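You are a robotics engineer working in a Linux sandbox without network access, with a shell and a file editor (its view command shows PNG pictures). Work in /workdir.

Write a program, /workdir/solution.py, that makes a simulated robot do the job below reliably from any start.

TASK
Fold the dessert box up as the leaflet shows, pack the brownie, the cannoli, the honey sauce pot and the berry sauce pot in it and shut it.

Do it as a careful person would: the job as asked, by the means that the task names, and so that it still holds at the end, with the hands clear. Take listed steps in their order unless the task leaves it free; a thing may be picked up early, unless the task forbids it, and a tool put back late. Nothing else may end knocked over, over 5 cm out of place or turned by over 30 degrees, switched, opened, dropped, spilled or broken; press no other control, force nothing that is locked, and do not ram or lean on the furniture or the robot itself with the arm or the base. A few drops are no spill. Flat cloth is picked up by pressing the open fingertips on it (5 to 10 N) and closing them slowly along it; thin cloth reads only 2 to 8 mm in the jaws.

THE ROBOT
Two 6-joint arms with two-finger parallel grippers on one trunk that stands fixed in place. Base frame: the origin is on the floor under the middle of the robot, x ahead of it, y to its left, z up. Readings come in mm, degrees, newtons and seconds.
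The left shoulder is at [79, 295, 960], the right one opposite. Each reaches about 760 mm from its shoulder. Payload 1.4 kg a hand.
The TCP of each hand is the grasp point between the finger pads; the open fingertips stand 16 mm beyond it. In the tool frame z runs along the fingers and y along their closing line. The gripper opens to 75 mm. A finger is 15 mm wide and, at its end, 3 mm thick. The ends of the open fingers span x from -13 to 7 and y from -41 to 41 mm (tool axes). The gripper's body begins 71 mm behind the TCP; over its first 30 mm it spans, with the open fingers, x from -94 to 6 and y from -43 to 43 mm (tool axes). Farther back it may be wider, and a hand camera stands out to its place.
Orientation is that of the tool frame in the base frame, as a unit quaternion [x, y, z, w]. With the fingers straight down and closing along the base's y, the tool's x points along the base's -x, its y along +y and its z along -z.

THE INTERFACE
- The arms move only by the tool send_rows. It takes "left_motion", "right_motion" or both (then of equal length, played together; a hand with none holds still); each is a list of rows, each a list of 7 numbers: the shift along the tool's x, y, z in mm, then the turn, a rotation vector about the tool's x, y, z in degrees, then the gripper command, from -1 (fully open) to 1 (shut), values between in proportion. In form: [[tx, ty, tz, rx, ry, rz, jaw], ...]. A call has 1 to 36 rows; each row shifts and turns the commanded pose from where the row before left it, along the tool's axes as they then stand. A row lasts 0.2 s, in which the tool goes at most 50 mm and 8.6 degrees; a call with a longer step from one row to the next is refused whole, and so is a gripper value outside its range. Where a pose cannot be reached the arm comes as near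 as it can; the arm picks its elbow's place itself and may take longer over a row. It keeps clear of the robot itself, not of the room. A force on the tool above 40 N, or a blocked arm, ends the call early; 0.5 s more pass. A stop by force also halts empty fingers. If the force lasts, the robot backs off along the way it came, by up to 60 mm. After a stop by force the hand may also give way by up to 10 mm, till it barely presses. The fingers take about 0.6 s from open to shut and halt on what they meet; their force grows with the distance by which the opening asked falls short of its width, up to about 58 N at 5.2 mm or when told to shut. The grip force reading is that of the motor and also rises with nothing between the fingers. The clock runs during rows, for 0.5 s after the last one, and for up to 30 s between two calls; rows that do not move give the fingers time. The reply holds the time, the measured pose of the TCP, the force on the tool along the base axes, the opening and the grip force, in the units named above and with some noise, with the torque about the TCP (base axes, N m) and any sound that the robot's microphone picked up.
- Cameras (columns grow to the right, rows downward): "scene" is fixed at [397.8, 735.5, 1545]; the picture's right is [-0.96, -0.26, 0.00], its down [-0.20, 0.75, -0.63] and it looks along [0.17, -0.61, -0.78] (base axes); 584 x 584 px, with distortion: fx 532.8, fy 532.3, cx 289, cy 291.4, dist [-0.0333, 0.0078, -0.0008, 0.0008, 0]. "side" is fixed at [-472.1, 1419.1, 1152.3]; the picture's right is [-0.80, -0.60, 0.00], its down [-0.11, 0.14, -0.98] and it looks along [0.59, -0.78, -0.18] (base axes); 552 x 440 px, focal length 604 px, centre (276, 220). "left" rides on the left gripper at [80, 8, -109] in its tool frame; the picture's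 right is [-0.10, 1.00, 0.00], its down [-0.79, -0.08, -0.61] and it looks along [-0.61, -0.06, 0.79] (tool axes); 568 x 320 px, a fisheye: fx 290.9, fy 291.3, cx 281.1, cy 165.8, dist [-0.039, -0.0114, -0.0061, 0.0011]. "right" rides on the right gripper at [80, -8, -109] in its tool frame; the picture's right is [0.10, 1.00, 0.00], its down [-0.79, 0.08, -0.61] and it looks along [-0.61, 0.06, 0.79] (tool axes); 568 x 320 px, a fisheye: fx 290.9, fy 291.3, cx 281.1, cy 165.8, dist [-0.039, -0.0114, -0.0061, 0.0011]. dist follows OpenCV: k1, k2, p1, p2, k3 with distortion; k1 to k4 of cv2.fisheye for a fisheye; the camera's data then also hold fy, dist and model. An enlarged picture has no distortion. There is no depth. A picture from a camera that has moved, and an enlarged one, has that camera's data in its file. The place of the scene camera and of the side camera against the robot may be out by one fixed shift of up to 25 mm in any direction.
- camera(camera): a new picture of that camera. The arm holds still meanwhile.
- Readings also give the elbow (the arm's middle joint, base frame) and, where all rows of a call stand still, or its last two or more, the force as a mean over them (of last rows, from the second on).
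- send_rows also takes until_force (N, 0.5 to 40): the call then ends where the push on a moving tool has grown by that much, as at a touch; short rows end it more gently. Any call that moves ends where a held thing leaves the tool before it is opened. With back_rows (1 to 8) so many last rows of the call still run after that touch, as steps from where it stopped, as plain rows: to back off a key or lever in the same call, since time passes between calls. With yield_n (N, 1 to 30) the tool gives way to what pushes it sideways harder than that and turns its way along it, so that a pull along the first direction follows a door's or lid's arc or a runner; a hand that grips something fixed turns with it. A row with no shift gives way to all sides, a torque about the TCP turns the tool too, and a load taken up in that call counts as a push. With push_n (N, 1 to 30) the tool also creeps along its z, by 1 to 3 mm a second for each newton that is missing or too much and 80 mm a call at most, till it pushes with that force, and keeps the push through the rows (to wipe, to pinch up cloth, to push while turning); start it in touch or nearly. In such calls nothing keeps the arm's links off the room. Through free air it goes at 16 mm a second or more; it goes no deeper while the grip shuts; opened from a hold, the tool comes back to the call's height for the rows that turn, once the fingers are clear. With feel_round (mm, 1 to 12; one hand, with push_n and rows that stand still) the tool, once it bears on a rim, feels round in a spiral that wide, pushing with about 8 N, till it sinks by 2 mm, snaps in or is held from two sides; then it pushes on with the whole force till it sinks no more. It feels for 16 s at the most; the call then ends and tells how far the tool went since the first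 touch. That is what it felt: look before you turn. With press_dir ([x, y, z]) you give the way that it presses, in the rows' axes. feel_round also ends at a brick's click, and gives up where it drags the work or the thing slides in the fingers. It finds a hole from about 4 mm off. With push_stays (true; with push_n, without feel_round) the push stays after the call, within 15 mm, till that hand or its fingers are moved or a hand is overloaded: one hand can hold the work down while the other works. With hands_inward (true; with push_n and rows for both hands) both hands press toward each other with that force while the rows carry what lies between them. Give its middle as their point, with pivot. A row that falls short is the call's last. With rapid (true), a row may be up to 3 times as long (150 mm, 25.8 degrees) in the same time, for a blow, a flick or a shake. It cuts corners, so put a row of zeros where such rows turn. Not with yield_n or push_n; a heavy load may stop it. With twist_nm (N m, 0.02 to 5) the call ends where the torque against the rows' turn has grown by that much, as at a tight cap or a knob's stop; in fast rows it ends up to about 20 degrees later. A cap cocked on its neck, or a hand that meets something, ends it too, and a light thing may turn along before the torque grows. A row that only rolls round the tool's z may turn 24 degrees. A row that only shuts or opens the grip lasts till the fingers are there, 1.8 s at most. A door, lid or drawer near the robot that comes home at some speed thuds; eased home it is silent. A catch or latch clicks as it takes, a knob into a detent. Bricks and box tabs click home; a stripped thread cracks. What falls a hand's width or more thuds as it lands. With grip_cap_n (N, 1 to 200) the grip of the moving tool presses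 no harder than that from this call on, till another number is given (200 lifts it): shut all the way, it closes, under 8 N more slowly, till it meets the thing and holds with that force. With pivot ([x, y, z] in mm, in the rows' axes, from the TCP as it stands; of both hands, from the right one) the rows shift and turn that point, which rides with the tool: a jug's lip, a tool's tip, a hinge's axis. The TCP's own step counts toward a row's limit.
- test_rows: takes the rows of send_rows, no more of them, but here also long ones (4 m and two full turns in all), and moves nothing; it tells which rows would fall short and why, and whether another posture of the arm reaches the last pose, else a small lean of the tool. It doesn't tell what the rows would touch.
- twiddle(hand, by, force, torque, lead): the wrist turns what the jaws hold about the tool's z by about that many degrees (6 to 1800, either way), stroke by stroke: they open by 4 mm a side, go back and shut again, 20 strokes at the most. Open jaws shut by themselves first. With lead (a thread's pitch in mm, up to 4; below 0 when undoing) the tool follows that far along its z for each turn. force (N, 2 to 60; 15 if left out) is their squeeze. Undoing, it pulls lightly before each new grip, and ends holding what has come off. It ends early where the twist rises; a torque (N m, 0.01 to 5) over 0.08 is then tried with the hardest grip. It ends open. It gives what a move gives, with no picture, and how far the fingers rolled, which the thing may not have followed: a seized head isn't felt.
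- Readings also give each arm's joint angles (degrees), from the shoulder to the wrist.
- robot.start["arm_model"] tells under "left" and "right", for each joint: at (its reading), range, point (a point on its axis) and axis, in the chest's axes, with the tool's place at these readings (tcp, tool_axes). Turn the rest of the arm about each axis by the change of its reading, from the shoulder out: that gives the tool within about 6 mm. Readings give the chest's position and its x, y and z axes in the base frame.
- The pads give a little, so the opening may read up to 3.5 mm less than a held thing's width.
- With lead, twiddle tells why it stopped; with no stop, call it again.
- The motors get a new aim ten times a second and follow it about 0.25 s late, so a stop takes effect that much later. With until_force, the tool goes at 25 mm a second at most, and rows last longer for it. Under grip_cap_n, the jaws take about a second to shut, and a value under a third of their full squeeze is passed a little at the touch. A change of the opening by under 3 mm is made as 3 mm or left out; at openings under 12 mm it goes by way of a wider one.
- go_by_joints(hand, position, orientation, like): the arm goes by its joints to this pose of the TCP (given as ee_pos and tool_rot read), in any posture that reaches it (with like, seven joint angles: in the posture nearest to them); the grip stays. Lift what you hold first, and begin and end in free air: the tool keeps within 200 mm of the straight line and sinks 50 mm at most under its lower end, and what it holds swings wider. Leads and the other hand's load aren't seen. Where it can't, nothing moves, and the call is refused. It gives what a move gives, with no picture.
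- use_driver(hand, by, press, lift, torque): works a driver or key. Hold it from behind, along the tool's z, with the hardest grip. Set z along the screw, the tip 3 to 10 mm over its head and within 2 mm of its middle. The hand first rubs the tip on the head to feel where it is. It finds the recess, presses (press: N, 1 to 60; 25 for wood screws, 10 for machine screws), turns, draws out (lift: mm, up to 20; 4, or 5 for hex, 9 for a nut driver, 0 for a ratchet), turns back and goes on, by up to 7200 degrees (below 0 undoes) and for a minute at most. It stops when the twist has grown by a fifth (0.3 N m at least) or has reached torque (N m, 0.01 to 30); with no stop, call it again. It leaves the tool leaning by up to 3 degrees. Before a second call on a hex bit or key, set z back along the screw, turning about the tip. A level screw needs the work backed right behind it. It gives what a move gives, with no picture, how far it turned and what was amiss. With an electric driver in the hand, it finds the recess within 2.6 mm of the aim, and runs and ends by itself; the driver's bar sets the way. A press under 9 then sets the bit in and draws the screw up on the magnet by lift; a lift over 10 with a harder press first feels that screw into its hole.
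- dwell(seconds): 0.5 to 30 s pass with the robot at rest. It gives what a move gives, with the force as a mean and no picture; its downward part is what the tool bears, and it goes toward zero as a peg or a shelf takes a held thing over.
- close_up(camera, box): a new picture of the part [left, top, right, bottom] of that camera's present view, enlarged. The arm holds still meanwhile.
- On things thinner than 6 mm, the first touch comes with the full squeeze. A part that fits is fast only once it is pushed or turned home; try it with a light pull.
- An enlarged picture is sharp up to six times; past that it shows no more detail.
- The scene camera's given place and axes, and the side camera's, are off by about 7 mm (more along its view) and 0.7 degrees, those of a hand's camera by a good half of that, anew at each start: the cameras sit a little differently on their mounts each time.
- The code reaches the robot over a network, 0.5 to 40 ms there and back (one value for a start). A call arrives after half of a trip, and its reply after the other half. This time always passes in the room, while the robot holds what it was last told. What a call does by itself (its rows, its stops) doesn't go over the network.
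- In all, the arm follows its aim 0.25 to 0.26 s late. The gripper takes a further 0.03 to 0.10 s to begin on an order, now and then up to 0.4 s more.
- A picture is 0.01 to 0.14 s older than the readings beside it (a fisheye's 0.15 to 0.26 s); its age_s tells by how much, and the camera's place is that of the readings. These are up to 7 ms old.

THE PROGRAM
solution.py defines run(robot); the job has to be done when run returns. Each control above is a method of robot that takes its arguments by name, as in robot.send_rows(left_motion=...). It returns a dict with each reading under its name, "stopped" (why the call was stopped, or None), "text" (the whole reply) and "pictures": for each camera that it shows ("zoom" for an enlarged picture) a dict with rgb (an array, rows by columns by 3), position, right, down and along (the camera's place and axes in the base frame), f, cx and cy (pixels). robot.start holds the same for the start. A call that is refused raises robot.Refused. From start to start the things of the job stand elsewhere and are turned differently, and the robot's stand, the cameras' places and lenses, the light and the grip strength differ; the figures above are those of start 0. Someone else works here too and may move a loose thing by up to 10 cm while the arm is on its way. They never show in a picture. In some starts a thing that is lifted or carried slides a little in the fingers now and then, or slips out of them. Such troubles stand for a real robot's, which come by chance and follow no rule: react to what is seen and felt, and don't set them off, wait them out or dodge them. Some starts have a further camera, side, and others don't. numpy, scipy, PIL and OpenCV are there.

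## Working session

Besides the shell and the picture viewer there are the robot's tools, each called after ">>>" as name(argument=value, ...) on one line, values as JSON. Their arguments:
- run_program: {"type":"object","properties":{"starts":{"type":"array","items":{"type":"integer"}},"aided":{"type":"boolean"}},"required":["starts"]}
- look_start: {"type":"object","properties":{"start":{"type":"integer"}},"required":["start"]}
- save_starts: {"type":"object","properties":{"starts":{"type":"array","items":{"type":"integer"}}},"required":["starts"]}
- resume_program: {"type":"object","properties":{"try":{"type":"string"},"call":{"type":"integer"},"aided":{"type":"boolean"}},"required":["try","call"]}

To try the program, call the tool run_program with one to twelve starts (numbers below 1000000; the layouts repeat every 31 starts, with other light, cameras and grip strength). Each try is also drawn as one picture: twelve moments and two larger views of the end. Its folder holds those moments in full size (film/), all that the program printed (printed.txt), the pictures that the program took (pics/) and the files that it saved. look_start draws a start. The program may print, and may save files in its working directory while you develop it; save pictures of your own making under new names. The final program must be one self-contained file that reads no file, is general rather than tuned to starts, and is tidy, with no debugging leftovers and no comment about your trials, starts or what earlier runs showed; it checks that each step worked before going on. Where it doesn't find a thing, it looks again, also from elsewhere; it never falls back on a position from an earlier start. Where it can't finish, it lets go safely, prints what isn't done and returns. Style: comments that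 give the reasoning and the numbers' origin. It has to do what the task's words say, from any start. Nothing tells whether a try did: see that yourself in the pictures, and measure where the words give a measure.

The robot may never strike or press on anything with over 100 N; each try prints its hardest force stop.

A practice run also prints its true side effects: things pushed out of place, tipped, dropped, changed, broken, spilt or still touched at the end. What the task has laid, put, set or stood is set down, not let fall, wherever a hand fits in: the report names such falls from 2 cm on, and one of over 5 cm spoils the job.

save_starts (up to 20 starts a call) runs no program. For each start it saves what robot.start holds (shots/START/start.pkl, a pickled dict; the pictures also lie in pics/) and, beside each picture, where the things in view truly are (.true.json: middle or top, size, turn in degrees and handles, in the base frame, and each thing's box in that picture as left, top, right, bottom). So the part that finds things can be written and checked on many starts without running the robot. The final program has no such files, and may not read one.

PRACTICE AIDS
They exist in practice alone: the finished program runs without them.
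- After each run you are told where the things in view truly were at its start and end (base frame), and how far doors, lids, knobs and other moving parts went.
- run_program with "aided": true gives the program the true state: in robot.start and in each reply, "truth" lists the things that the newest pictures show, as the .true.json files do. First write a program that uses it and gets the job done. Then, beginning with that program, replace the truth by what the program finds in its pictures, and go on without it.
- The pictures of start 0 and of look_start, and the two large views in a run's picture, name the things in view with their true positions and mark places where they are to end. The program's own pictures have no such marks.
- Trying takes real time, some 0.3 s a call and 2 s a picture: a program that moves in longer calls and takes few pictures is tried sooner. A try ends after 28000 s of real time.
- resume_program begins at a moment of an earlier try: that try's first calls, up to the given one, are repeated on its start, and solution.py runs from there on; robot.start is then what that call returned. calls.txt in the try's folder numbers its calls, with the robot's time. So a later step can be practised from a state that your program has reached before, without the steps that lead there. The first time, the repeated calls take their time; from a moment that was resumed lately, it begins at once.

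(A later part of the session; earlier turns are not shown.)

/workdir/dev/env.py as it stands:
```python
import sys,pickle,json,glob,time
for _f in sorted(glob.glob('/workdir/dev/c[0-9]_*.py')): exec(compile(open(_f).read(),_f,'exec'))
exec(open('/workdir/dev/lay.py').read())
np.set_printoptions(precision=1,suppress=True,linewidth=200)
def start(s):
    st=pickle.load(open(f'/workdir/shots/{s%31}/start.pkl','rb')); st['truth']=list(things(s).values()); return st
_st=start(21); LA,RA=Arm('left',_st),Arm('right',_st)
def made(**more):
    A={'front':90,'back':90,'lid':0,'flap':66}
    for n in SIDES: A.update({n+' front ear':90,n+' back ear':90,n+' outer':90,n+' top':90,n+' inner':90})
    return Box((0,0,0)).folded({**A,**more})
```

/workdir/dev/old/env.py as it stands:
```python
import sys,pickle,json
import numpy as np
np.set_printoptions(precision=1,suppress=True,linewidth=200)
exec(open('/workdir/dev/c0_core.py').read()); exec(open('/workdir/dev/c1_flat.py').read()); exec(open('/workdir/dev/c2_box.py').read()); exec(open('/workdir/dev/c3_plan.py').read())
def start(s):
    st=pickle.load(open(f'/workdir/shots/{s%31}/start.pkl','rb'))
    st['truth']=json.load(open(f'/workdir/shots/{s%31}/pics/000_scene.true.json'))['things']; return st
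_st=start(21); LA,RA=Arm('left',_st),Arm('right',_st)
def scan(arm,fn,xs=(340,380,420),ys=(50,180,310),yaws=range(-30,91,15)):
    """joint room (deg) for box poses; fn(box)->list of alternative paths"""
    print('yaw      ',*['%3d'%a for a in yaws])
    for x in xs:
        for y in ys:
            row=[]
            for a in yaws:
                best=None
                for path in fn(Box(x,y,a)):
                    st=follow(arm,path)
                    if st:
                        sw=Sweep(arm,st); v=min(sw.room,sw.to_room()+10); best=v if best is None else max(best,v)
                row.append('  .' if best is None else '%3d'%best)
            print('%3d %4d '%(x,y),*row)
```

```bash
cd /workdir; tail -c +29001 dev/c6_job.py; cat dev/c2_flat.py; cat dev/ds.py; cat dev/dbg.py
```

```text
folds('front', 38), self.raise_front, 'front')
        yield 'the tuck flap', step(self.folds('flap', 52), self.raise_flap, 'flap')
        yield 'the back wall', step(self.folds('back', 92), self.raise_back, 'back', 'lid', 'left back ear', 'right back ear')
        for arm in self.arms[::-1]:
            yield 'the %s wall' % arm.name, partial(self.fold_side, arm)
        yield 'leaning the lid back', step(lambda: self.box.angles['lid'] < -10, self.lean_lid, 'lid')
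        for name in WARES:
            yield 'packing the ' + name, step(partial(self.packed.__contains__, name), partial(self.pack, name))
        for arm in self.arms:
            yield 'the %s wing' % arm.name, step(self.folds(arm.name + ' wing', 94), partial(self.fold_wing, arm), arm.name + ' wing', 'lid')
        yield 'lowering the lid', step(self.folds('lid', 28), self.lower_lid, 'lid', 'flap')
        yield 'shutting the lid', step(self.folds('lid', 85), self.shut_lid, 'lid', 'flap')

    def finish(self):
        """Let go of everything and take the hands away."""
        for action in (self.release, self.free_hands, partial(self.park, self.left), partial(self.park, self.right)):
            try:
                action()
            except (Failed, self.robot.Refused) as why:
                print('taking the hands away:', why)


def run(robot):
    job = Job(robot)
    steps = list(job.steps())
    for i, (name, step) in enumerate(steps):
        try:
            step()
        except (Failed, robot.Refused) as why:
            print('Stopped (%s). Not done: %s.' % (why, ', '.join(name for name, _ in steps[i:])))
            break
    else:
        print('The box is folded, packed and shut.')
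    job.finish()


# ---------------------------------------------------------------- seeing the flat blank and the table

# Left half of the blank's cut outline; only the stretches with bare table beside them.
RIM = [[(-129.5, 11), (-129.5, 101)], [(-127.7, 103), (-126.5, 135.6), (-112.4, 160.8), (-70.3, 160.8)],
       [(-61.4, 171.3), (-59.4, 239.4), (-47.5, 239.4)], [(-18.8, 239.4), (18.8, 239.4)],
       [(47.5, 239.4), (59.4, 239.4), (61.4, 171.3)],
       [(70.3, 160.8), (112.4, 160.8), (126.5, 135.6), (127.7, 107)],
       [(139.6, 111.9), (151.5, 125.7), (168.3, 138.6), (185.1, 148), (226.7, 148), (249, 94)],
       [(256.4, 88.1), (292, 88.1)], [(314.8, 65.3), (314.8, 0)]]
CELL = 4        # side of a cell of the table's map
GRID = np.stack([*np.mgrid[100:1000:CELL, -700:900:CELL], np.full((900 // CELL, 1600 // CELL), TABLE)], -1)


def rim_points(box):
    """Points along the outline on the card's upper face, and the outward direction at each."""
    points, normals = (np.vstack(v) for v in zip(*(edge_points(line, 6) for line in RIM)))
    points, normals = (np.vstack([v, v * [1, -1, 1]]) for v in (points + CARD / 2 * Z, normals))
    return box(points), normals @ box.R.T


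def tint(colour):
    """How much bluer than red a colour is. The table has about 0.38 more of it than the card, in
    light and shade and whatever the camera's colour cast."""
    return np.log((colour[..., 2] + 5) / (colour[..., 0] + 5))


def sort_colours(colour, parting):
    """Which colours are those of the table, and which those of the card; `parting` is the tint between them."""
    red, green, blue = np.moveaxis(colour, -1, 0)
    bluer, greener = tint(colour) - parting, np.log((green + 5) / np.sqrt((red + 5) * (blue + 5)))
    plain = (green > 55) & (np.abs(greener) < 0.13)
    return plain & (bluer > 0), plain & (bluer < 0) & (bluer > -0.4)


def from_above(view):
    """The picture as it falls on the cells of the table's map; black where it does not."""
    pixels = view.project(GRID)
    ahead = (GRID - view.p) @ view.R[:, 2] > 0.4 * np.linalg.norm(GRID - view.p, axis=2)
    return view.colours(pixels) * (view.inside(pixels) & ahead)[..., None]


def covered(box):
    """The cells of the table's map that lie under the box."""
    mask = np.zeros(GRID.shape[:2], np.uint8)
    for name, (*_, outline) in PANELS.items():
        corners = box.on(name, [(x, y, 0) for x, y in outline])
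        cv2.fillPoly(mask, [np.int32((corners - GRID[0, 0])[:, 1::-1] / CELL * 16)], 1, shift=4)
    return mask


def find_blank(views):
    """The place where the blank's shape has most card inside it and most table round it."""
    cards, tables = np.zeros((2, *GRID.shape[:2]), np.float32)
    for colour in map(from_above, views):
        blue = tint(colour)[(colour[..., 1] > 90) & (tint(colour) > 0.12)]
        if len(blue) > 500:
            table, card = sort_colours(colour, np.median(blue) - 0.15)
            cards, tables = cards + (card & (colour[..., 1] > 130)), tables + table
    evidence, best = (cards - tables) / np.maximum(cards + tables, 1), (0, None)
    i, j, half = 112, 200, 90       # a cell in the middle of the map, and the blank's reach from it
    for yaw in range(-180, 180, 3):
        shape = covered(Box((*GRID[i, j, :2], yaw)))[i - half:i + half + 1, j - half:j + half + 1]
        pattern = 3.0 * shape - 2.0 * cv2.dilate(shape, np.ones((13, 13), np.uint8))
        fit = cv2.filter2D(evidence, -1, pattern.astype(np.float32), borderType=cv2.BORDER_CONSTANT)
        if fit.max() > best[0]:
            best = fit.max(), Box((*GRID.reshape(-1, 3)[fit.argmax(), :2], yaw))
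    return best[1]


def find_rim(view, points, normals, reach):
    """Look across each model point for the step from pale card to the bluer table."""
    pixels = view.project(points)
    along = view.project(points + cross(normals, Z)) - pixels
    across = along[:, ::-1] * [-1, 1] / np.linalg.norm(along, axis=1)[:, None]
    across *= np.sign((across * (view.project(points + normals) - pixels)).sum(1))[:, None]
    s = np.arange(-reach - 2, reach + 2.01, 0.5)
    colour = view.colours(pixels[:, None] + across[:, None] * s[:, None])
    inner, outer = colour[:, :-8], colour[:, 8:]
    step = (colour[:, 2:-6, 0] - colour[:, 6:-2, 0]) * (
        (inner.min(-1) > 70) & (tint(inner) < 0.2) & (tint(outer) > np.maximum(tint(inner) + 0.12, 0.05)))
    i, k = np.arange(len(points)), np.clip(step.argmax(1), 1, step.shape[1] - 2)
    a, b, c = step[i, k - 1], step[i, k], step[i, k + 1]
    fine = np.where((a > 0) & (c > 0), 0.25 * (a - c) / (a - 2 * b + c - 1e-6), 0)
    found = pixels + across * (s[4:-4][k] + np.clip(fine, -0.5, 0.5))[:, None]
    return found, across, (b > 15) & view.inside(pixels, 4)


def fit_camera(view, box, reaches=(25, 16, 8, 4, 3), doubt=(10, 4)):
    """Move the camera till the blank's outline lies on the picture; keeps the points that agree."""
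    points, normals = rim_points(box)
    p0, R0, x = view.p, view.R, np.zeros(6)
    for reach in reaches:
        found, across, ok = find_rim(view, points, normals, reach)

        def misses(x):
            pixels = view.project(points[ok], (p0 + x[:3], turn(x[3:]) @ R0))
            return np.r_[((pixels - found[ok]) * across[ok]).sum(1), x / np.repeat(doubt, 3)]
        fit = least_squares(misses, x, loss='cauchy', f_scale=max(0.5, reach / 5))
        x = fit.x
        view.p, view.R = p0 + x[:3], turn(x[3:]) @ R0
    seen = ok.sum()
    ok[ok] = np.abs(fit.fun[:-6]) < 1
    if ok.sum() < max(40, 0.8 * seen):
        view.p, view.R = p0, R0
        return False
    view.rim = box.local(points[ok]), found[ok], across[ok]
    view.parting = np.median(tint(view.colours(found[ok] - 5 * across[ok])) + tint(view.colours(found[ok] + 5 * across[ok]))) / 2
    return True


def calibrate(arm, views, box):
    """Find the arm's errors from its pictures of the blank; returns what is left, in pixels."""
    def misses(errors):
        out = [errors / ERRORS]
        for view in views:
            points, found, across = view.rim
            miss = ((view.project(box(points), camera_place(view, errors)) - found) * across).sum(1)
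            out.append(miss * np.sqrt(12 / len(miss)))     # play in the joints: a picture is worth 12 points
        return np.concatenate(out)
    fit = least_squares(misses, arm.errors, x_scale=ERRORS)
    arm.errors = fit.x
    return np.sqrt((fit.fun[len(ERRORS):] ** 2).sum() / 12 / len(views))


class Table:
    """Where the table is bare, and where its near edge runs."""

    def __init__(self, blue, box):
        blue = cv2.morphologyEx(blue.astype(np.uint8), cv2.MORPH_OPEN, np.ones((3, 3), np.uint8))
        near = np.abs(GRID[0, :, 1] - box.p[1]) < 450
        self.edge = np.percentile(GRID[blue[:, near & blue.any(0)].argmax(0), 0, 0], 25)
        free = blue | cv2.dilate(covered(box), np.ones((5, 5), np.uint8)) | (GRID[..., 0] < self.edge + 12)
        # Specks that are too small to be things are glare.
        taken = cv2.morphologyEx(1 - free.astype(np.uint8), cv2.MORPH_OPEN, np.ones((5, 5), np.uint8))
        self.field = CELL * (cv2.distanceTransform(1 - taken, cv2.DIST_L2, 5) - cv2.distanceTransform(taken, cv2.DIST_L2, 5))

    def clearance(self, points):
        """Distance of points from the other things. These count as high as the board (14) at their
        rim, and as the board with its load (38) from 15 mm farther in."""
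        beside = map_coordinates(self.field, ((points - GRID[0, 0])[:, :2] / CELL).T, order=1, mode='nearest')
        steps = [(beside + inset, points[:, 2] - TABLE - height) for inset, height in ((0, 14), (15, 38))]
        return np.min([np.where(up > 0, np.hypot(np.maximum(d, 0), up), d) for d, up in steps], 0)

    def room_for(self, box):
        """Clearance of the box from the other things; its floor may jut 15 mm over the edge."""
        corners = box([(x, y, 0) for x, y in PANELS['floor'][3]])
        return min(self.clearance(box.outline()).min(), corners[:, 0].min() - self.edge + 35)
"""dataset helpers"""
exec(open('/workdir/dev/env.py').read())
SHORT={'front':'F','back':'B','lid':'lid','flap':'tk'}
for n in SIDES: SHORT.update({n+' '+v:n[0]+k for k,v in dict(fe='front ear',be='back ear',O='outer',T='top',I='inner',w='wing').items()})
def files(run,s='*'): return sorted(glob.glob('/workdir/runs/%03d_start%s/see*.pkl'%(run,s)))
class Rec:
    def __init__(s,f):
        d=pickle.load(open(f,'rb')); s.__dict__.update(d); s.f=f; s.tag=f.split('/')[-2][:3]+'/'+f.split('start')[1].replace('/see',':')[:-4]; st=d['state']; s.arms={}
        for n in SIDES: a=Arm.__new__(Arm); a.__dict__.update(st[n]); s.arms[n]=a
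        s.prior=Box(*st['box']); s.views=[]
        for v in d['views']:
            w=View.__new__(View); w.__dict__.update(v); w.rgb=cv2.imdecode(v['png'],1); w.smooth=cv2.GaussianBlur(w.rgb.astype(np.float32),(0,0),0.7)
            if w.name in SIDES: w.arm=s.arms[w.name]
            s.views.append(w)
        if s.kind=='sense': s.true=Box(*d['true'])
def draw(view,box,col=(255,0,0),im=None,k=1):
    im=cv2.resize(view.rgb,None,fx=k,fy=k,interpolation=cv2.INTER_CUBIC) if im is None else im
    for n in PANELS:
        px=view.project(box.on(n,EDGES[n][0]))
        for p in px[view.inside(px)]: cv2.circle(im,tuple(np.int32((p+.5)*k)),1,col,-1)
    return im
def sheet(ims,name='/tmp/m.png',cols=3,w=500):
    ims=[cv2.resize(i,(w,int(w*i.shape[0]/i.shape[1])),interpolation=cv2.INTER_AREA) for i in ims]; rows=[]
    for i in range(0,len(ims),cols):
        r=ims[i:i+cols]; H=max(x.shape[0] for x in r); r=[np.pad(x,((0,H-x.shape[0]),(0,0),(0,0))) for x in r]; r+=[np.zeros_like(r[0])]*(cols-len(r)); rows.append(np.hstack(r))
    cv2.imwrite(name,np.vstack(rows)[:,:,::-1])


# ================================================================ development harness
import pickle, os, time, glob, sys, traceback
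np.set_printoptions(precision=1, suppress=True, linewidth=200)
SH={'front wall':'F','back wall':'B','right front ear':'rfe','left front ear':'lfe','right back ear':'rbe','left back ear':'lbe','right outer wall':'rO','left outer wall':'lO','right wall top':'rT','left wall top':'lT','right inner wall':'rI','left inner wall':'lI','lid':'lid','tuck flap':'tuck','right lid wing':'rw','left lid wing':'lw'}
LONG={'F':'front','B':'back','lid':'lid','tuck':'flap'}
for n in ('left','right'): LONG.update({n[0]+k:n+' '+v for k,v in dict(fe='front ear',be='back ear',O='outer',T='top',I='inner',w='wing').items()})
SHORT={v:k for k,v in LONG.items()}
import builtins
def print(*a,**k):
    with open('my.txt','a') as f: builtins.print(*a,file=f)
def startno(): return int(re.findall(r'start(\d+)',os.getcwd())[-1])
def pack_view(v):
    d={k:x for k,x in v.__dict__.items() if k not in('smooth','arm','rgb') and not k.startswith('_')}; d['png']=cv2.imencode('.png',v.rgb)[1]
    if hasattr(v,'arm'): d['name']=v.arm.name
    return d
class Proxy:
    def __init__(s,robot): s.r=robot; s.n=0; s.start=robot.start; s.Refused=robot.Refused; s.things={}; s.angles={}; s.when={}; s.log=[]; s.t=robot.start.get('time_s',0); s.job=None; s.take(robot.start)
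    def take(s,r):
        for t in r.get('truth',[]):
            s.things[t['name']]=t
            if 'now' in t and t['name'][12:] in SH: k=LONG[SH[t['name'][12:]]]; s.angles[k]=t['now']; s.when[k]=s.n
    def __getattr__(s,k):
        f=getattr(s.r,k)
        def g(**kw):
            s.n+=1; r=f(**kw); s.take(r); s.t=r.get('time_s',s.t)
            if 'left_ee_pos' in r and s.job:
                fr=sys._getframe(1); names=[]
                while fr: names.append((fr.f_code.co_name,fr.f_lineno)); fr=fr.f_back
                where=[n for n in names if n[0] not in('send','move','swing','push','dwell','settle')][:2]; b=s.things.get('dessert box',{})
                s.log.append(dict(n=s.n,t=s.t,where=where,angles=dict(s.angles),box=(*b.get('centre',()),b.get('yaw',0)+90,b.get('tilt')),believed=s.job.box and s.job.box.place,T=s.job.T,
                    wares={k:(*s.things[k]['centre'],s.things[k]['yaw'],s.things[k].get('tilt')) for k in WARES if k in s.things},
                    r={k:v for k,v in r.items() if k not in('pictures','truth','text')},arms={a.name:(a.goal,a.force,a.gap,a.errors) for a in s.job.arms}))
                extra=[x for x in r['text'].split('\n') if x and not x.startswith(('left_','right_','chest','time_s','left joints','right joints','stops so far','truth'))]
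                if extra: print('  !!',s.n,where[0][0],*[e[:110] for e in extra])
            return r
        return g
class Lab(Job):
    TRUTH=True; DATA=True; STOP=None
    def __init__(s,robot):
        s.no=startno(); px=Proxy(robot); s.index=0; s.T=np.zeros(3); s.count=0; s.aided='truth' in robot.start
        if px.t>0.01:
            fs=[f for f in sorted(glob.glob('/workdir/dev/ck/%d_*.pkl'%s.no),key=os.path.getmtime) if abs(float(f.split('_')[-1][:-4])-px.t)<0.3]
            ck=pickle.load(open(fs[-1],'rb')); cur=px.start; px.start=ck.pop('start'); Job.__init__(s,px); s.reply=cur; px.n=ck.pop('n'); px.angles={**ck.pop('true_angles'),**px.angles}
            for a in s.arms: a.__dict__.update(ck.pop(a.name)); a.read(cur)
            s.box=Box(*ck.pop('box')); s.table=Table.__new__(Table); s.table.__dict__.update(ck.pop('table')); g=ck.pop('grip')
            if g: s.grip=Grip.__new__(Grip); s.grip.__dict__.update(g); s.grip.arm=getattr(s,g['arm'])
            s.__dict__.update(ck)
        else: Job.__init__(s,px)
        px.job=s
    def state(s):
        ck={k:v for k,v in s.__dict__.items() if k not in('robot','left','right','arms','reply','fixed','box','table','grip','aided','no') and not k.startswith('_')}
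        ck.update(n=s.robot.n,true_angles=s.robot.angles,box=(s.box.place,s.box.angles),table=s.table and s.table.__dict__,grip=s.grip and {**s.grip.__dict__,'arm':s.grip.arm.name},**{a.name:dict(a.__dict__) for a in s.arms})
        return ck
    def mark(s):
        s.dwell(0.5); os.makedirs('/workdir/dev/ck',exist_ok=True)
        pickle.dump({**s.state(),'start':s.robot.start},open('/workdir/dev/ck/%d_%d_%.1f.pkl'%(s.no,s.index,s.robot.t),'wb')); pickle.dump(s.robot.log,open('log.pkl','wb'))
        return 'call %d t%.0f'%(s.robot.n,s.robot.t)
    def ours(s,xy,yaw): return (*(rot(Z,s.T[2])@(np.array([*xy[:2],TABLE])-MIDDLE)+MIDDLE)[:2]+s.T[:2],yaw+s.T[2])
    def true_box(s):
        b=s.robot.things['dessert box']; return Box(s.ours(b['centre'],b['yaw']+90),{**s.box.angles,**{k:v for k,v in s.robot.angles.items() if s.robot.when.get(k,-9)>=s._n0}})
    def true_ware(s,name):
        t=s.robot.things[name]; x,y,yaw=s.ours(t['centre'],t['yaw']); return np.array([x,y,t['foot_top_z'][0]]),yaw
    def record(s,kind,views,**more):
        if not s.DATA: return
        st=s.state(); st.pop('table'); s.count+=1
        pickle.dump(dict(kind=kind,views=[pack_view(v) for v in views],state=st,things=dict(s.robot.things),age={k:s.robot.n-v for k,v in s.robot.when.items()},**more),open('see%03d.pkl'%s.count,'wb'))
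    def look_round(s):
        t=time.process_time(); Job.look_round(s)
        if s.aided:
            b=s.robot.things['dessert box']; s.T=np.array([0,0,s.box.place[2]-b['yaw']-90.]); s.T[:2]=s.box.place[:2]-s.ours(b['centre'],0)[:2]
        print('found',s.box.place,'T',s.T,'edge',s.table.edge,list(s.mounts),'cpu %.0f'%(time.process_time()-t))
        cv2.imwrite('table.png',np.uint8(np.clip(s.table.field*2+100,0,255))[::-1,::-1])
    def survey(s,arm):
        views=Job.survey(s,arm); s.record('survey',views); return views
    def sense(s,creases=()):
        if not s.table: return
        s._n0=s.robot.n; prior=s.box; free=[a for a in s.arms if not (s.grip and s.grip.arm is a) and not a.force.any()]; mid=s.box([20,0,60]); views=[]
        true=s.true_box(); s.box=true
        for a in free:
            if len(free)<2 or resting(a).to_box(s.box)<120: views.append(s.watch(a,mid,380,-25*a.side))
        views=[v for v in views if v]+[s.enlarged(n,mid,290 if not s.locked else 240) for n in s.fixed]+[s.look(a) for a in s.arms if a not in free]
        true=s.true_box(); s.box=prior; s.record('sense',views,creases=creases,true=(true.place,true.angles)); s.box=true
        if s.grip: s.grip.at=true.tip(s.grip.arm)[int(s.grip.wall=='front')]
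        print(' ',sys._getframe(1).f_code.co_name,'box',true.place.round(),'off',(true.place-prior.place).round(),' '.join('%s=%.0f%s'%(SHORT[k],v,'?'*(s.robot.when.get(k,-9)<s._n0)) for k,v in true.angles.items() if k in creases or abs(v-prior.angles[k])>9),*([s.mark()] if sys._getframe(1).f_code.co_name=='until' else []))
    def find(s,name,hand=None):
        foot,yaw=s.true_ware(name)
        if hand: s.dwell(0.5); views=[s.look(hand),s.enlarged('scene',foot,70)]
        elif sys._getframe(1).f_code.co_name=='pack' and name=='brownie' and not s.packed and s.grip is None:
            views=[v for v in [s.watch(s.right,foot,330,0,62)] if v]+[s.enlarged('scene',foot,220)]
        else: return foot,yaw
        s.record('find',views,name=name,true={k:s.true_ware(k) for k in WARES}); return s.true_ware(name)
    def site(s,liked,rate):
        sc={}
        def r(b): v=rate(b); sc[tuple(b.place)]=v[0]; return v
        out=Job.site(s,liked,r)
        if np.abs(out[0]-s.box.place).max()>1: print('  site (%d,%d,%d) %.0f/%.0f n%d'%(*out[0],sc[tuple(out[0])],s.table.room_for(s.box.at(out[0])),len(sc)))
        return out
    def best(s,plan):
        if plan.score<0: print('  [%s %.0f]'%(sys._getframe(1).f_code.co_name,plan.score))
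        return Job.best(s,plan)
def run(robot):
    job=LAB(robot); steps=list(job.steps())
    try:
        for job.index in range(job.index,len(steps)):
            name,step=steps[job.index]
            if job.STOP==name: return
            print('#',name,flush=True); step()
        print('DONE'); job.finish()
    except (Failed,robot.Refused) as why: print('STOPPED',why); job.finish()
    except Exception: print(traceback.format_exc()[-900:])
    finally: pickle.dump(job.robot.log,open('log.pkl','wb'))
LAB=Lab
```

```bash
cd /workdir; cat dev/c3_plan.py; cat dev/fake.py; cat dev/env.py; cat mk.sh
```

```text
# ---------------------------------------------------------------- planning

ARM_GAP = 22    # the robot's own check between the arms is this much wider than my balls at worst
AMPLE = 20      # more clearance than this counts no more
Plan = namedtuple('Plan', 'score option sweep')


class Sweep:
    """All the balls of an arm along its way, given as (joint readings, gap, force) steps."""

    def __init__(self, arm, steps):
        def balls(poses):
            each = [arm_balls(arm, *pose) for pose in poses]
            return np.vstack([b[0] for b in each]), np.concatenate([b[1] for b in each])
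        self.arm, self.steps = arm, steps
        real = [step[:2] for step in steps]
        aimed = [(q + arm.lead(q, force), gap) for q, gap, force in steps if force.any()]
        self.centres, self.radii = balls(real)
        self.claimed = balls(real + aimed) if aimed else (self.centres, self.radii)     # the robot checks the aims
        self.room = min(arm.room(q) for q, _ in real + aimed)

    def to_arm(self, other):
        (a, r), (b, s) = self.claimed, other.claimed
        return (cdist(a, b) - r[:, None] - s).min() - ARM_GAP

    def to_box(self, box, panels=PANELS, thicker=0):
        """Clearance from these panels; balls up to radius `thicker` (the fingers' ends) may touch."""
        use = self.radii > thicker
        return (box.distance(self.centres[use], panels) - self.radii[use]).min()

    def to_room(self, table, above=0):
        """Clearance of the hand's body from the table top, and of all from the things on it and
        from the robot's own shelf (x under 160, z from 800 to 865)."""
        x, _, z = self.centres.T
        shelf = np.hypot(np.maximum(x - 160, 0), np.maximum(np.abs(z - 832) - 33, 0)) - 17
        top = np.where((self.radii > 9) | (above > 0), z - TABLE - above - 5, np.inf)
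        things = table.clearance(self.centres) + 5 if table else np.inf
        return (np.minimum(np.minimum(shelf, top), things) - self.radii).min()


def resting(arm):
    return Sweep(arm, [(arm.goal, arm.gap, arm.force)])


def together(*plans):
    """Several plans of one arm as one."""
    score = min(plan.score for plan in plans)
    if score == -np.inf:
        return Plan(score, None, None)
    steps = [step for plan in plans for step in plan.sweep.steps]
    return Plan(score, [plan.option for plan in plans], Sweep(plans[0].sweep.arm, steps))


def reach(arm, p, R):
    """Joint readings for a pose, or None."""
    away = p - arm.points[0]
    for roll in (50, -50):
        seed = np.array([0, 30, 85, 60, 90, roll], float)
        seed[0] = arm.at[0] + np.sign(arm.axes[0, 2]) * (azimuth(away) - azimuth(arm.points[3] - arm.points[0]))
        q = arm.solve(p, R, seed)
        if q is not None:
            return q


def follow(arm, path, q=None):
    """Steps (joint readings, gap, force) at the poses of a path, or None where one is out of reach."""
    steps = []
    for p, R, gap, force in path:
        q = reach(arm, p, R) if q is None else arm.solve(p, R, q)
        if q is None:
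            return None
        steps.append((q, gap, force))
    return steps


def ends(parts):
    return [part[-1] for part in parts]


def drawn_back(step, by):
    """The same step of a path, farther back along the fingers."""
    p, R, gap, _ = step
    return p - by * R[:, 2], R, gap, NO_FORCE


def parked(arm):
    """A pose out of the other arm's way and out of the view of the box."""
    return np.array([270, arm.side * 430, TABLE + 200]), rot(Z, arm.side * 20) @ DOWN


class Planner(Rig):
    """Chooses postures, ways through the air and places for the box."""

    def __init__(self, robot):
        super().__init__(robot)
        self.box = self.table = self.grip = None

    def choose(self, arm, options, path, beside=None, boxes=(), panels=PANELS, things=True):
        """The best of these (price, option) pairs: its path keeps farthest from the joints' limits,
        the room, the other arm (`beside`) and these panels of the boxes. A score of 0 means just clear."""
        best = Plan(-np.inf, None, None)
        for price, option in sorted(options, key=lambda pair: pair[0]):
            if AMPLE - price <= best.score:
                break
            steps = follow(arm, path(option))
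            if steps is None:
                continue
            sweep = Sweep(arm, steps)
            score = min(AMPLE, 2 * (sweep.room - 6), sweep.to_room(things and self.table))
            if beside and score - price > best.score:
                score = min(score, sweep.to_arm(beside))
            for box in boxes:
                if score - price > best.score:
                    score = min(score, sweep.to_box(box, panels, 4) + (10 if len(boxes) == 1 else 0))
            if score - price > best.score:
                best = Plan(score - price, option, sweep)
        return best

    def site(self, liked, rate):
        """The best place for the box near the liked one, and the option that `rate` gave there.
        The box stays where it is if that will do."""
        stride = np.array([15, 20, 6])
        places = np.array([self.box.place] + [liked + stride * v for v in product(range(-4, 7), range(-6, 10), range(-5, 6))])
        price = 0.7 * np.linalg.norm((places - liked) / stride, axis=1)
        price[0] = -8
        hope, enough = np.full(len(places), 12.0), 12.0
        best, rated = (-np.inf, None, None), 0
        while rated < 60:
            i = (hope - price).argmax()
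            if hope[i] - price[i] <= best[0] + 1:
                break
            score, option = self.table.room_for(self.box.at(places[i])) - 10, None
            steep = 25
            if score - price[i] > best[0] + 1 and score > -12:
                reached, option = rate(self.box.at(places[i]))
                steep = steep if score < reached else 8
                score, rated = min(score, enough, max(reached, -30)), rated + 1
                if reached > -30 and score - price[i] > best[0]:
                    best = score - price[i], places[i], option
            # A place is hardly much better than its neighbour, which spares rating most of them.
            hope = np.minimum(hope, score + steep * np.linalg.norm((places - places[i]) / stride, axis=1))
            hope[i] = -np.inf
        if best[1] is None:
            raise Failed('no place for the box is in reach')
        return best[1:]

    def route(self, place):
        """The box on its way to a place: straight there, or in a bow that keeps it off the other things."""
        def way(bow):
            return [self.box.at(self.box.place + t * (place - self.box.place) + 4 * t * (1 - t) * bow)
                    for t in np.linspace(0, 1, 9)]

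        def merit(bow):
            return min(15, *map(self.table.room_for, way(bow)[1:-1])) - 0.03 * np.linalg.norm(bow)
        bows = [np.array(v) for v in product((0, -25, 25), (0, 30, 60), (0, -10, 10))]
        return way(bows[0] if merit(bows[0]) == 15 else max(bows, key=merit))

    def travel(self, arm, pose, wait=0):
        """Bring a hand through free air to a pose, round the box and the other arm."""
        gap = pose[2] if len(pose) > 2 else arm.gap
        q, idle = reach(arm, *pose[:2]), self.other(arm)
        if q is None:
            raise Failed('the %s arm does not reach %s' % (arm.name, np.round(pose[0])))
        busy = idle.force.any() or self.grip and self.grip.arm is idle
        if not busy and Sweep(arm, [(q, gap, NO_FORCE)]).to_arm(resting(idle)) < 10:
            self.park(idle)
        other = resting(idle)
        if arm.lost:
            self.regain(arm)

        def clearance(q):
            sweep = Sweep(arm, [(q, g, NO_FORCE) for g in {arm.gap, gap}])
            return min(sweep.to_arm(other) + 15, sweep.to_box(self.box), sweep.to_room(self.table, 20) + 15)
        nodes = [arm.goal, q, reach(arm, *parked(arm))]
        for end in nodes[:2]:
            p, R = arm.true(end)[:2]
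            home, aside = unit((arm.points[0] - p) * [1, 1, 0]), arm.side * Y
            for shift in (-70 * R[:, 2], 70 * Z, 150 * Z, 100 * Z + 90 * home, 190 * Z + 90 * home,
                          100 * Z + 130 * aside, 130 * aside + 60 * home):
                nodes.append(arm.solve(p + shift, R, end))
        nodes = [n for n in nodes if n is not None]
        slack = [min(25, clearance(n)) for n in nodes[:2]] + [25] * len(nodes)
        length = cdist(*[np.array(nodes) * [8, 7, 5, 3, 3, 2]] * 2)     # roughly mm at the hand
        cost, checked = length + 30, set()
        while True:     # shortest route; its legs are looked at only when they are wanted
            before = dijkstra(cost, indices=1, return_predecessors=True)[1]
            route = [0]
            while route[-1] != 1:
                route.append(before[route[-1]])
            legs = [leg for leg in zip(route, route[1:]) if leg not in checked]
            if not legs:
                break
            for i, j in legs:
                t = np.linspace(0, 1, int(length[i, j] / 25) + 3)[1:-1]
                wanted = np.minimum(22, np.interp(t, [0, 0.3, 0.7, 1], [slack[i], 22, 22, slack[j]])) - 3
                line = nodes[i] + t[:, None] * (nodes[j] - nodes[i])
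                short = max(w - clearance(v) for w, v in zip(wanted, line))
                cost[i, j] = cost[j, i] = length[i, j] + 30 + 100 * max(short, 0)
                checked |= {(i, j), (j, i)}
        self.swing(arm, [nodes[i] for i in route[1:]], gap, wait)

    def park(self, arm):
        if np.linalg.norm(arm.true(arm.goal)[0] - parked(arm)[0]) > 5:
            self.travel(arm, parked(arm))
"""Ideal kinematic stand-in: fake.py [v] starts... ; catches reach and planning errors."""
exec(open('/workdir/dev/env.py').read())
from scipy.spatial.transform import Rotation as Rot
import traceback,os
V='v' in sys.argv
STIFF_REAL=STIFF
class R:
    class Refused(Exception): pass
    def __init__(s,st): s.start=st; s.a={h:Arm(h,st) for h in SIDES}; s.r=dict(st); s.r['text']='time_s'; s.r['stopped']=None; s.n=0
    def send_rows(s,**k):
        s.r=dict(s.r); s.n+=1; s.r['text']=''; fr=sys._getframe(); names=[]
        while fr: names.append(fr.f_code.co_name); fr=fr.f_back
        where=[n for n in names if n not in('send_rows','send','move','swing','push')][:2]
        for h,a in s.a.items():
            rows=k.get(h+'_motion')
            if not rows: continue
            p=np.array(s.r[h+'_ee_pos']); Q=from_quat(s.r[h+'_tool_rot']); n=len(rows); assert n<=36
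            for w in rows:
                assert np.linalg.norm(w[:3])<=50 and np.linalg.norm(w[3:6])<=8.6
                p=p+Q@w[:3]; Q=Q@turn(w[3:6]); q=a.solve(p+16*Q[:,2],Q,a.q)
                if q is None: print('  FAKE unreachable',h,where)
                else: a.q=q
                if where[0]=='travel':
                    sw=Sweep(a,[(a.q,20,NO_FORCE)]); J=s.job; d=(sw.to_box(J.box),sw.to_room(J.table),sw.to_arm(resting(J.other(getattr(J,h))))+10)
                    if min(d)<0 and s.warn!=s.n: s.warn=s.n; print('  FAKE travel',h,where,np.round(d))
            s.r[h+'_ee_pos']=list(p); s.r[h+'_tool_rot']=list(Rot.from_matrix(Q).as_quat()); s.r[h+'_joint angles']=list(np.insert(a.q,2,0)); w=(1-rows[-1][6])*37.5
            if w<1:
                if where[0]=='take': w=2.2 if sys._getframe(3).f_locals['grip'].wall=='front' else 9
                elif where[0]=='curl': w=[55,55,3,3,3][min(4,sys._getframe(3).f_locals.get('count',0))]
                elif 'pack' in names and 'arrange' not in names and h=='right': w=WARES[[f for f in traceback.walk_stack(None) if f[0].f_code.co_name=='pack'][0][0].f_locals['name']].width
                elif s.job.grip and s.job.grip.arm.name==h or 'raise_back' in names or 'raise_front' in names: w=2.2
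            s.r[h+'_grip_width']=w
            if 'roll_side' in names and k.get('grip_cap_n')==10: s.r['text']='click click'
        s.r['time_s']+=0.2*n+0.5; return s.r
    warn=0
    def go_by_joints(s,**k): return s.r
    def dwell(s,seconds): s.r['time_s']+=seconds; return s.r
Arm.missing=lambda s:np.zeros(3)
Arm.pose=lambda s:s.true(s.goal)[:2]
EDGE=[340,190,240,190,240,240,240,290,190,190,190,290,290,290,340,190,290,340,240,240,290,240,340,240,190,240,290,240,290,290,240]
def fake_table(s,box):
    st=start(s); T=things(s); vs=[View(st['pictures'][c]) for c in ('scene','left','right')]; vs=[v for v in vs if fit_camera(v,box)]
    blue=np.any([sort_colours(from_above(v),v.parting)[0] for v in vs],0)
    c,h,br=[np.array(T[k]['centre'][:2]) for k in('cannoli','honey sauce pot','brownie')]; yaw=T['cannoli']['yaw']; u=np.array([-sin(yaw),cos(yaw)]); u*=np.sign(u@(h-c)); mid=c+u*112
    x,y=GRID[...,0],GRID[...,1]; d=GRID[...,:2]-mid; board=(np.abs(d@u)<154)&(np.abs(d@[u[1],-u[0]])<74); e=EDGE[s%31]
    blue=(blue|((x<e+390)&(y>mid[1]-100)&(y<box.p[1]+330))|((x<e+330)&(y>-300))|((x<e+490)&(y>mid[1]+150)&(y<box.p[1]+200)))&~board&(x>=e)
    return Table(blue,box)
class FJ(Job):
    def look_round(s):
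        t=things(s.no)['dessert box']; s.box=Box((*t['centre'][:2],t['yaw']+90)); s.move({a:[parked(a)] for a in s.arms},240); s.table=fake_table(s.no,s.box)
    def sense(s,creases=()):
        if s.box.angles['back']>92 and 'lid' not in creases: s.expect({'back':88})
    def find(s,name,hand=None):
        t=things(s.no)[name]; return np.array([*t['centre'][:2],752.]),t['yaw']
    def site(s,liked,rate):
        t=time.time(); sc={}
        def r(b):
            v=rate(b); sc[tuple(b.place)]=v[0]
            if V: print('   ',b.place,round(max(v[0],-99)),round(s.table.room_for(b)),'%.1fs'%(time.time()-t))
            return v
        out=Job.site(s,liked,r); v=sc[tuple(out[0])]; room=s.table.room_for(s.box.at(out[0]))
        if V or v<2 or room<10 or np.abs(out[0]-s.box.place).max()>1: s.log.append('%s(%d,%d,%d):%.0f/%.0f n%d'%(s.stepname,*out[0],v,room,len(sc)))
        return out
    def best(s,plan):
        if plan.score<0: s.log.append('[%s %.0f]'%(sys._getframe(1).f_code.co_name,plan.score))
        return Job.best(s,plan)
    def take(s,g): s.log.append(g.arm.name[0].upper()); Job.take(s,g)
    def carry(s,w):
        m=min(map(s.table.room_for,w))
        if m<2: s.log.append('{route %.0f}'%m)
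        Job.carry(s,w)
def go(no):
    r=R(start(no)); r.job=j=FJ(r); j.no=no; j.log=[]; t=time.time()
    for name,step in j.steps():
        j.stepname=''.join(w[0] for w in name.split() if w!='the')
        if V: print(name,flush=True)
        try: step()
        except Failed as e: j.log.append('FAILED %s: %s'%(name,e)); break
    j.finish(); import resource; print(no,'%ds %dcpu %dMB'%(r.r['time_s'],time.time()-t,resource.getrusage(0).ru_maxrss/1024),*j.log,flush=True)
if __name__=='__main__':
    for a in sys.argv[1:]:
        if a!='v': go(int(a))
import sys,pickle,json,glob,time
for _f in sorted(glob.glob('/workdir/dev/c[0-9]_*.py')): exec(compile(open(_f).read(),_f,'exec'))
exec(open('/workdir/dev/lay.py').read())
np.set_printoptions(precision=1,suppress=True,linewidth=200)
def start(s):
    st=pickle.load(open(f'/workdir/shots/{s%31}/start.pkl','rb')); st['truth']=list(things(s).values()); return st
_st=start(21); LA,RA=Arm('left',_st),Arm('right',_st)
def made(**more):
    A={'front':90,'back':90,'lid':0,'flap':66}
    for n in SIDES: A.update({n+' front ear':90,n+' back ear':90,n+' outer':90,n+' top':90,n+' inner':90})
    return Box((0,0,0)).folded({**A,**more})
#!/bin/bash
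# mk.sh [extra files]: development build;  mk.sh final: the clean program
cd /workdir/dev
if [ "$1" = final ]; then cat c[0-9]_*.py > ../solution.py; else cat c[0-9]_*.py dbg.py "$@" > ../solution.py; fi
python3 -m py_compile ../solution.py
```

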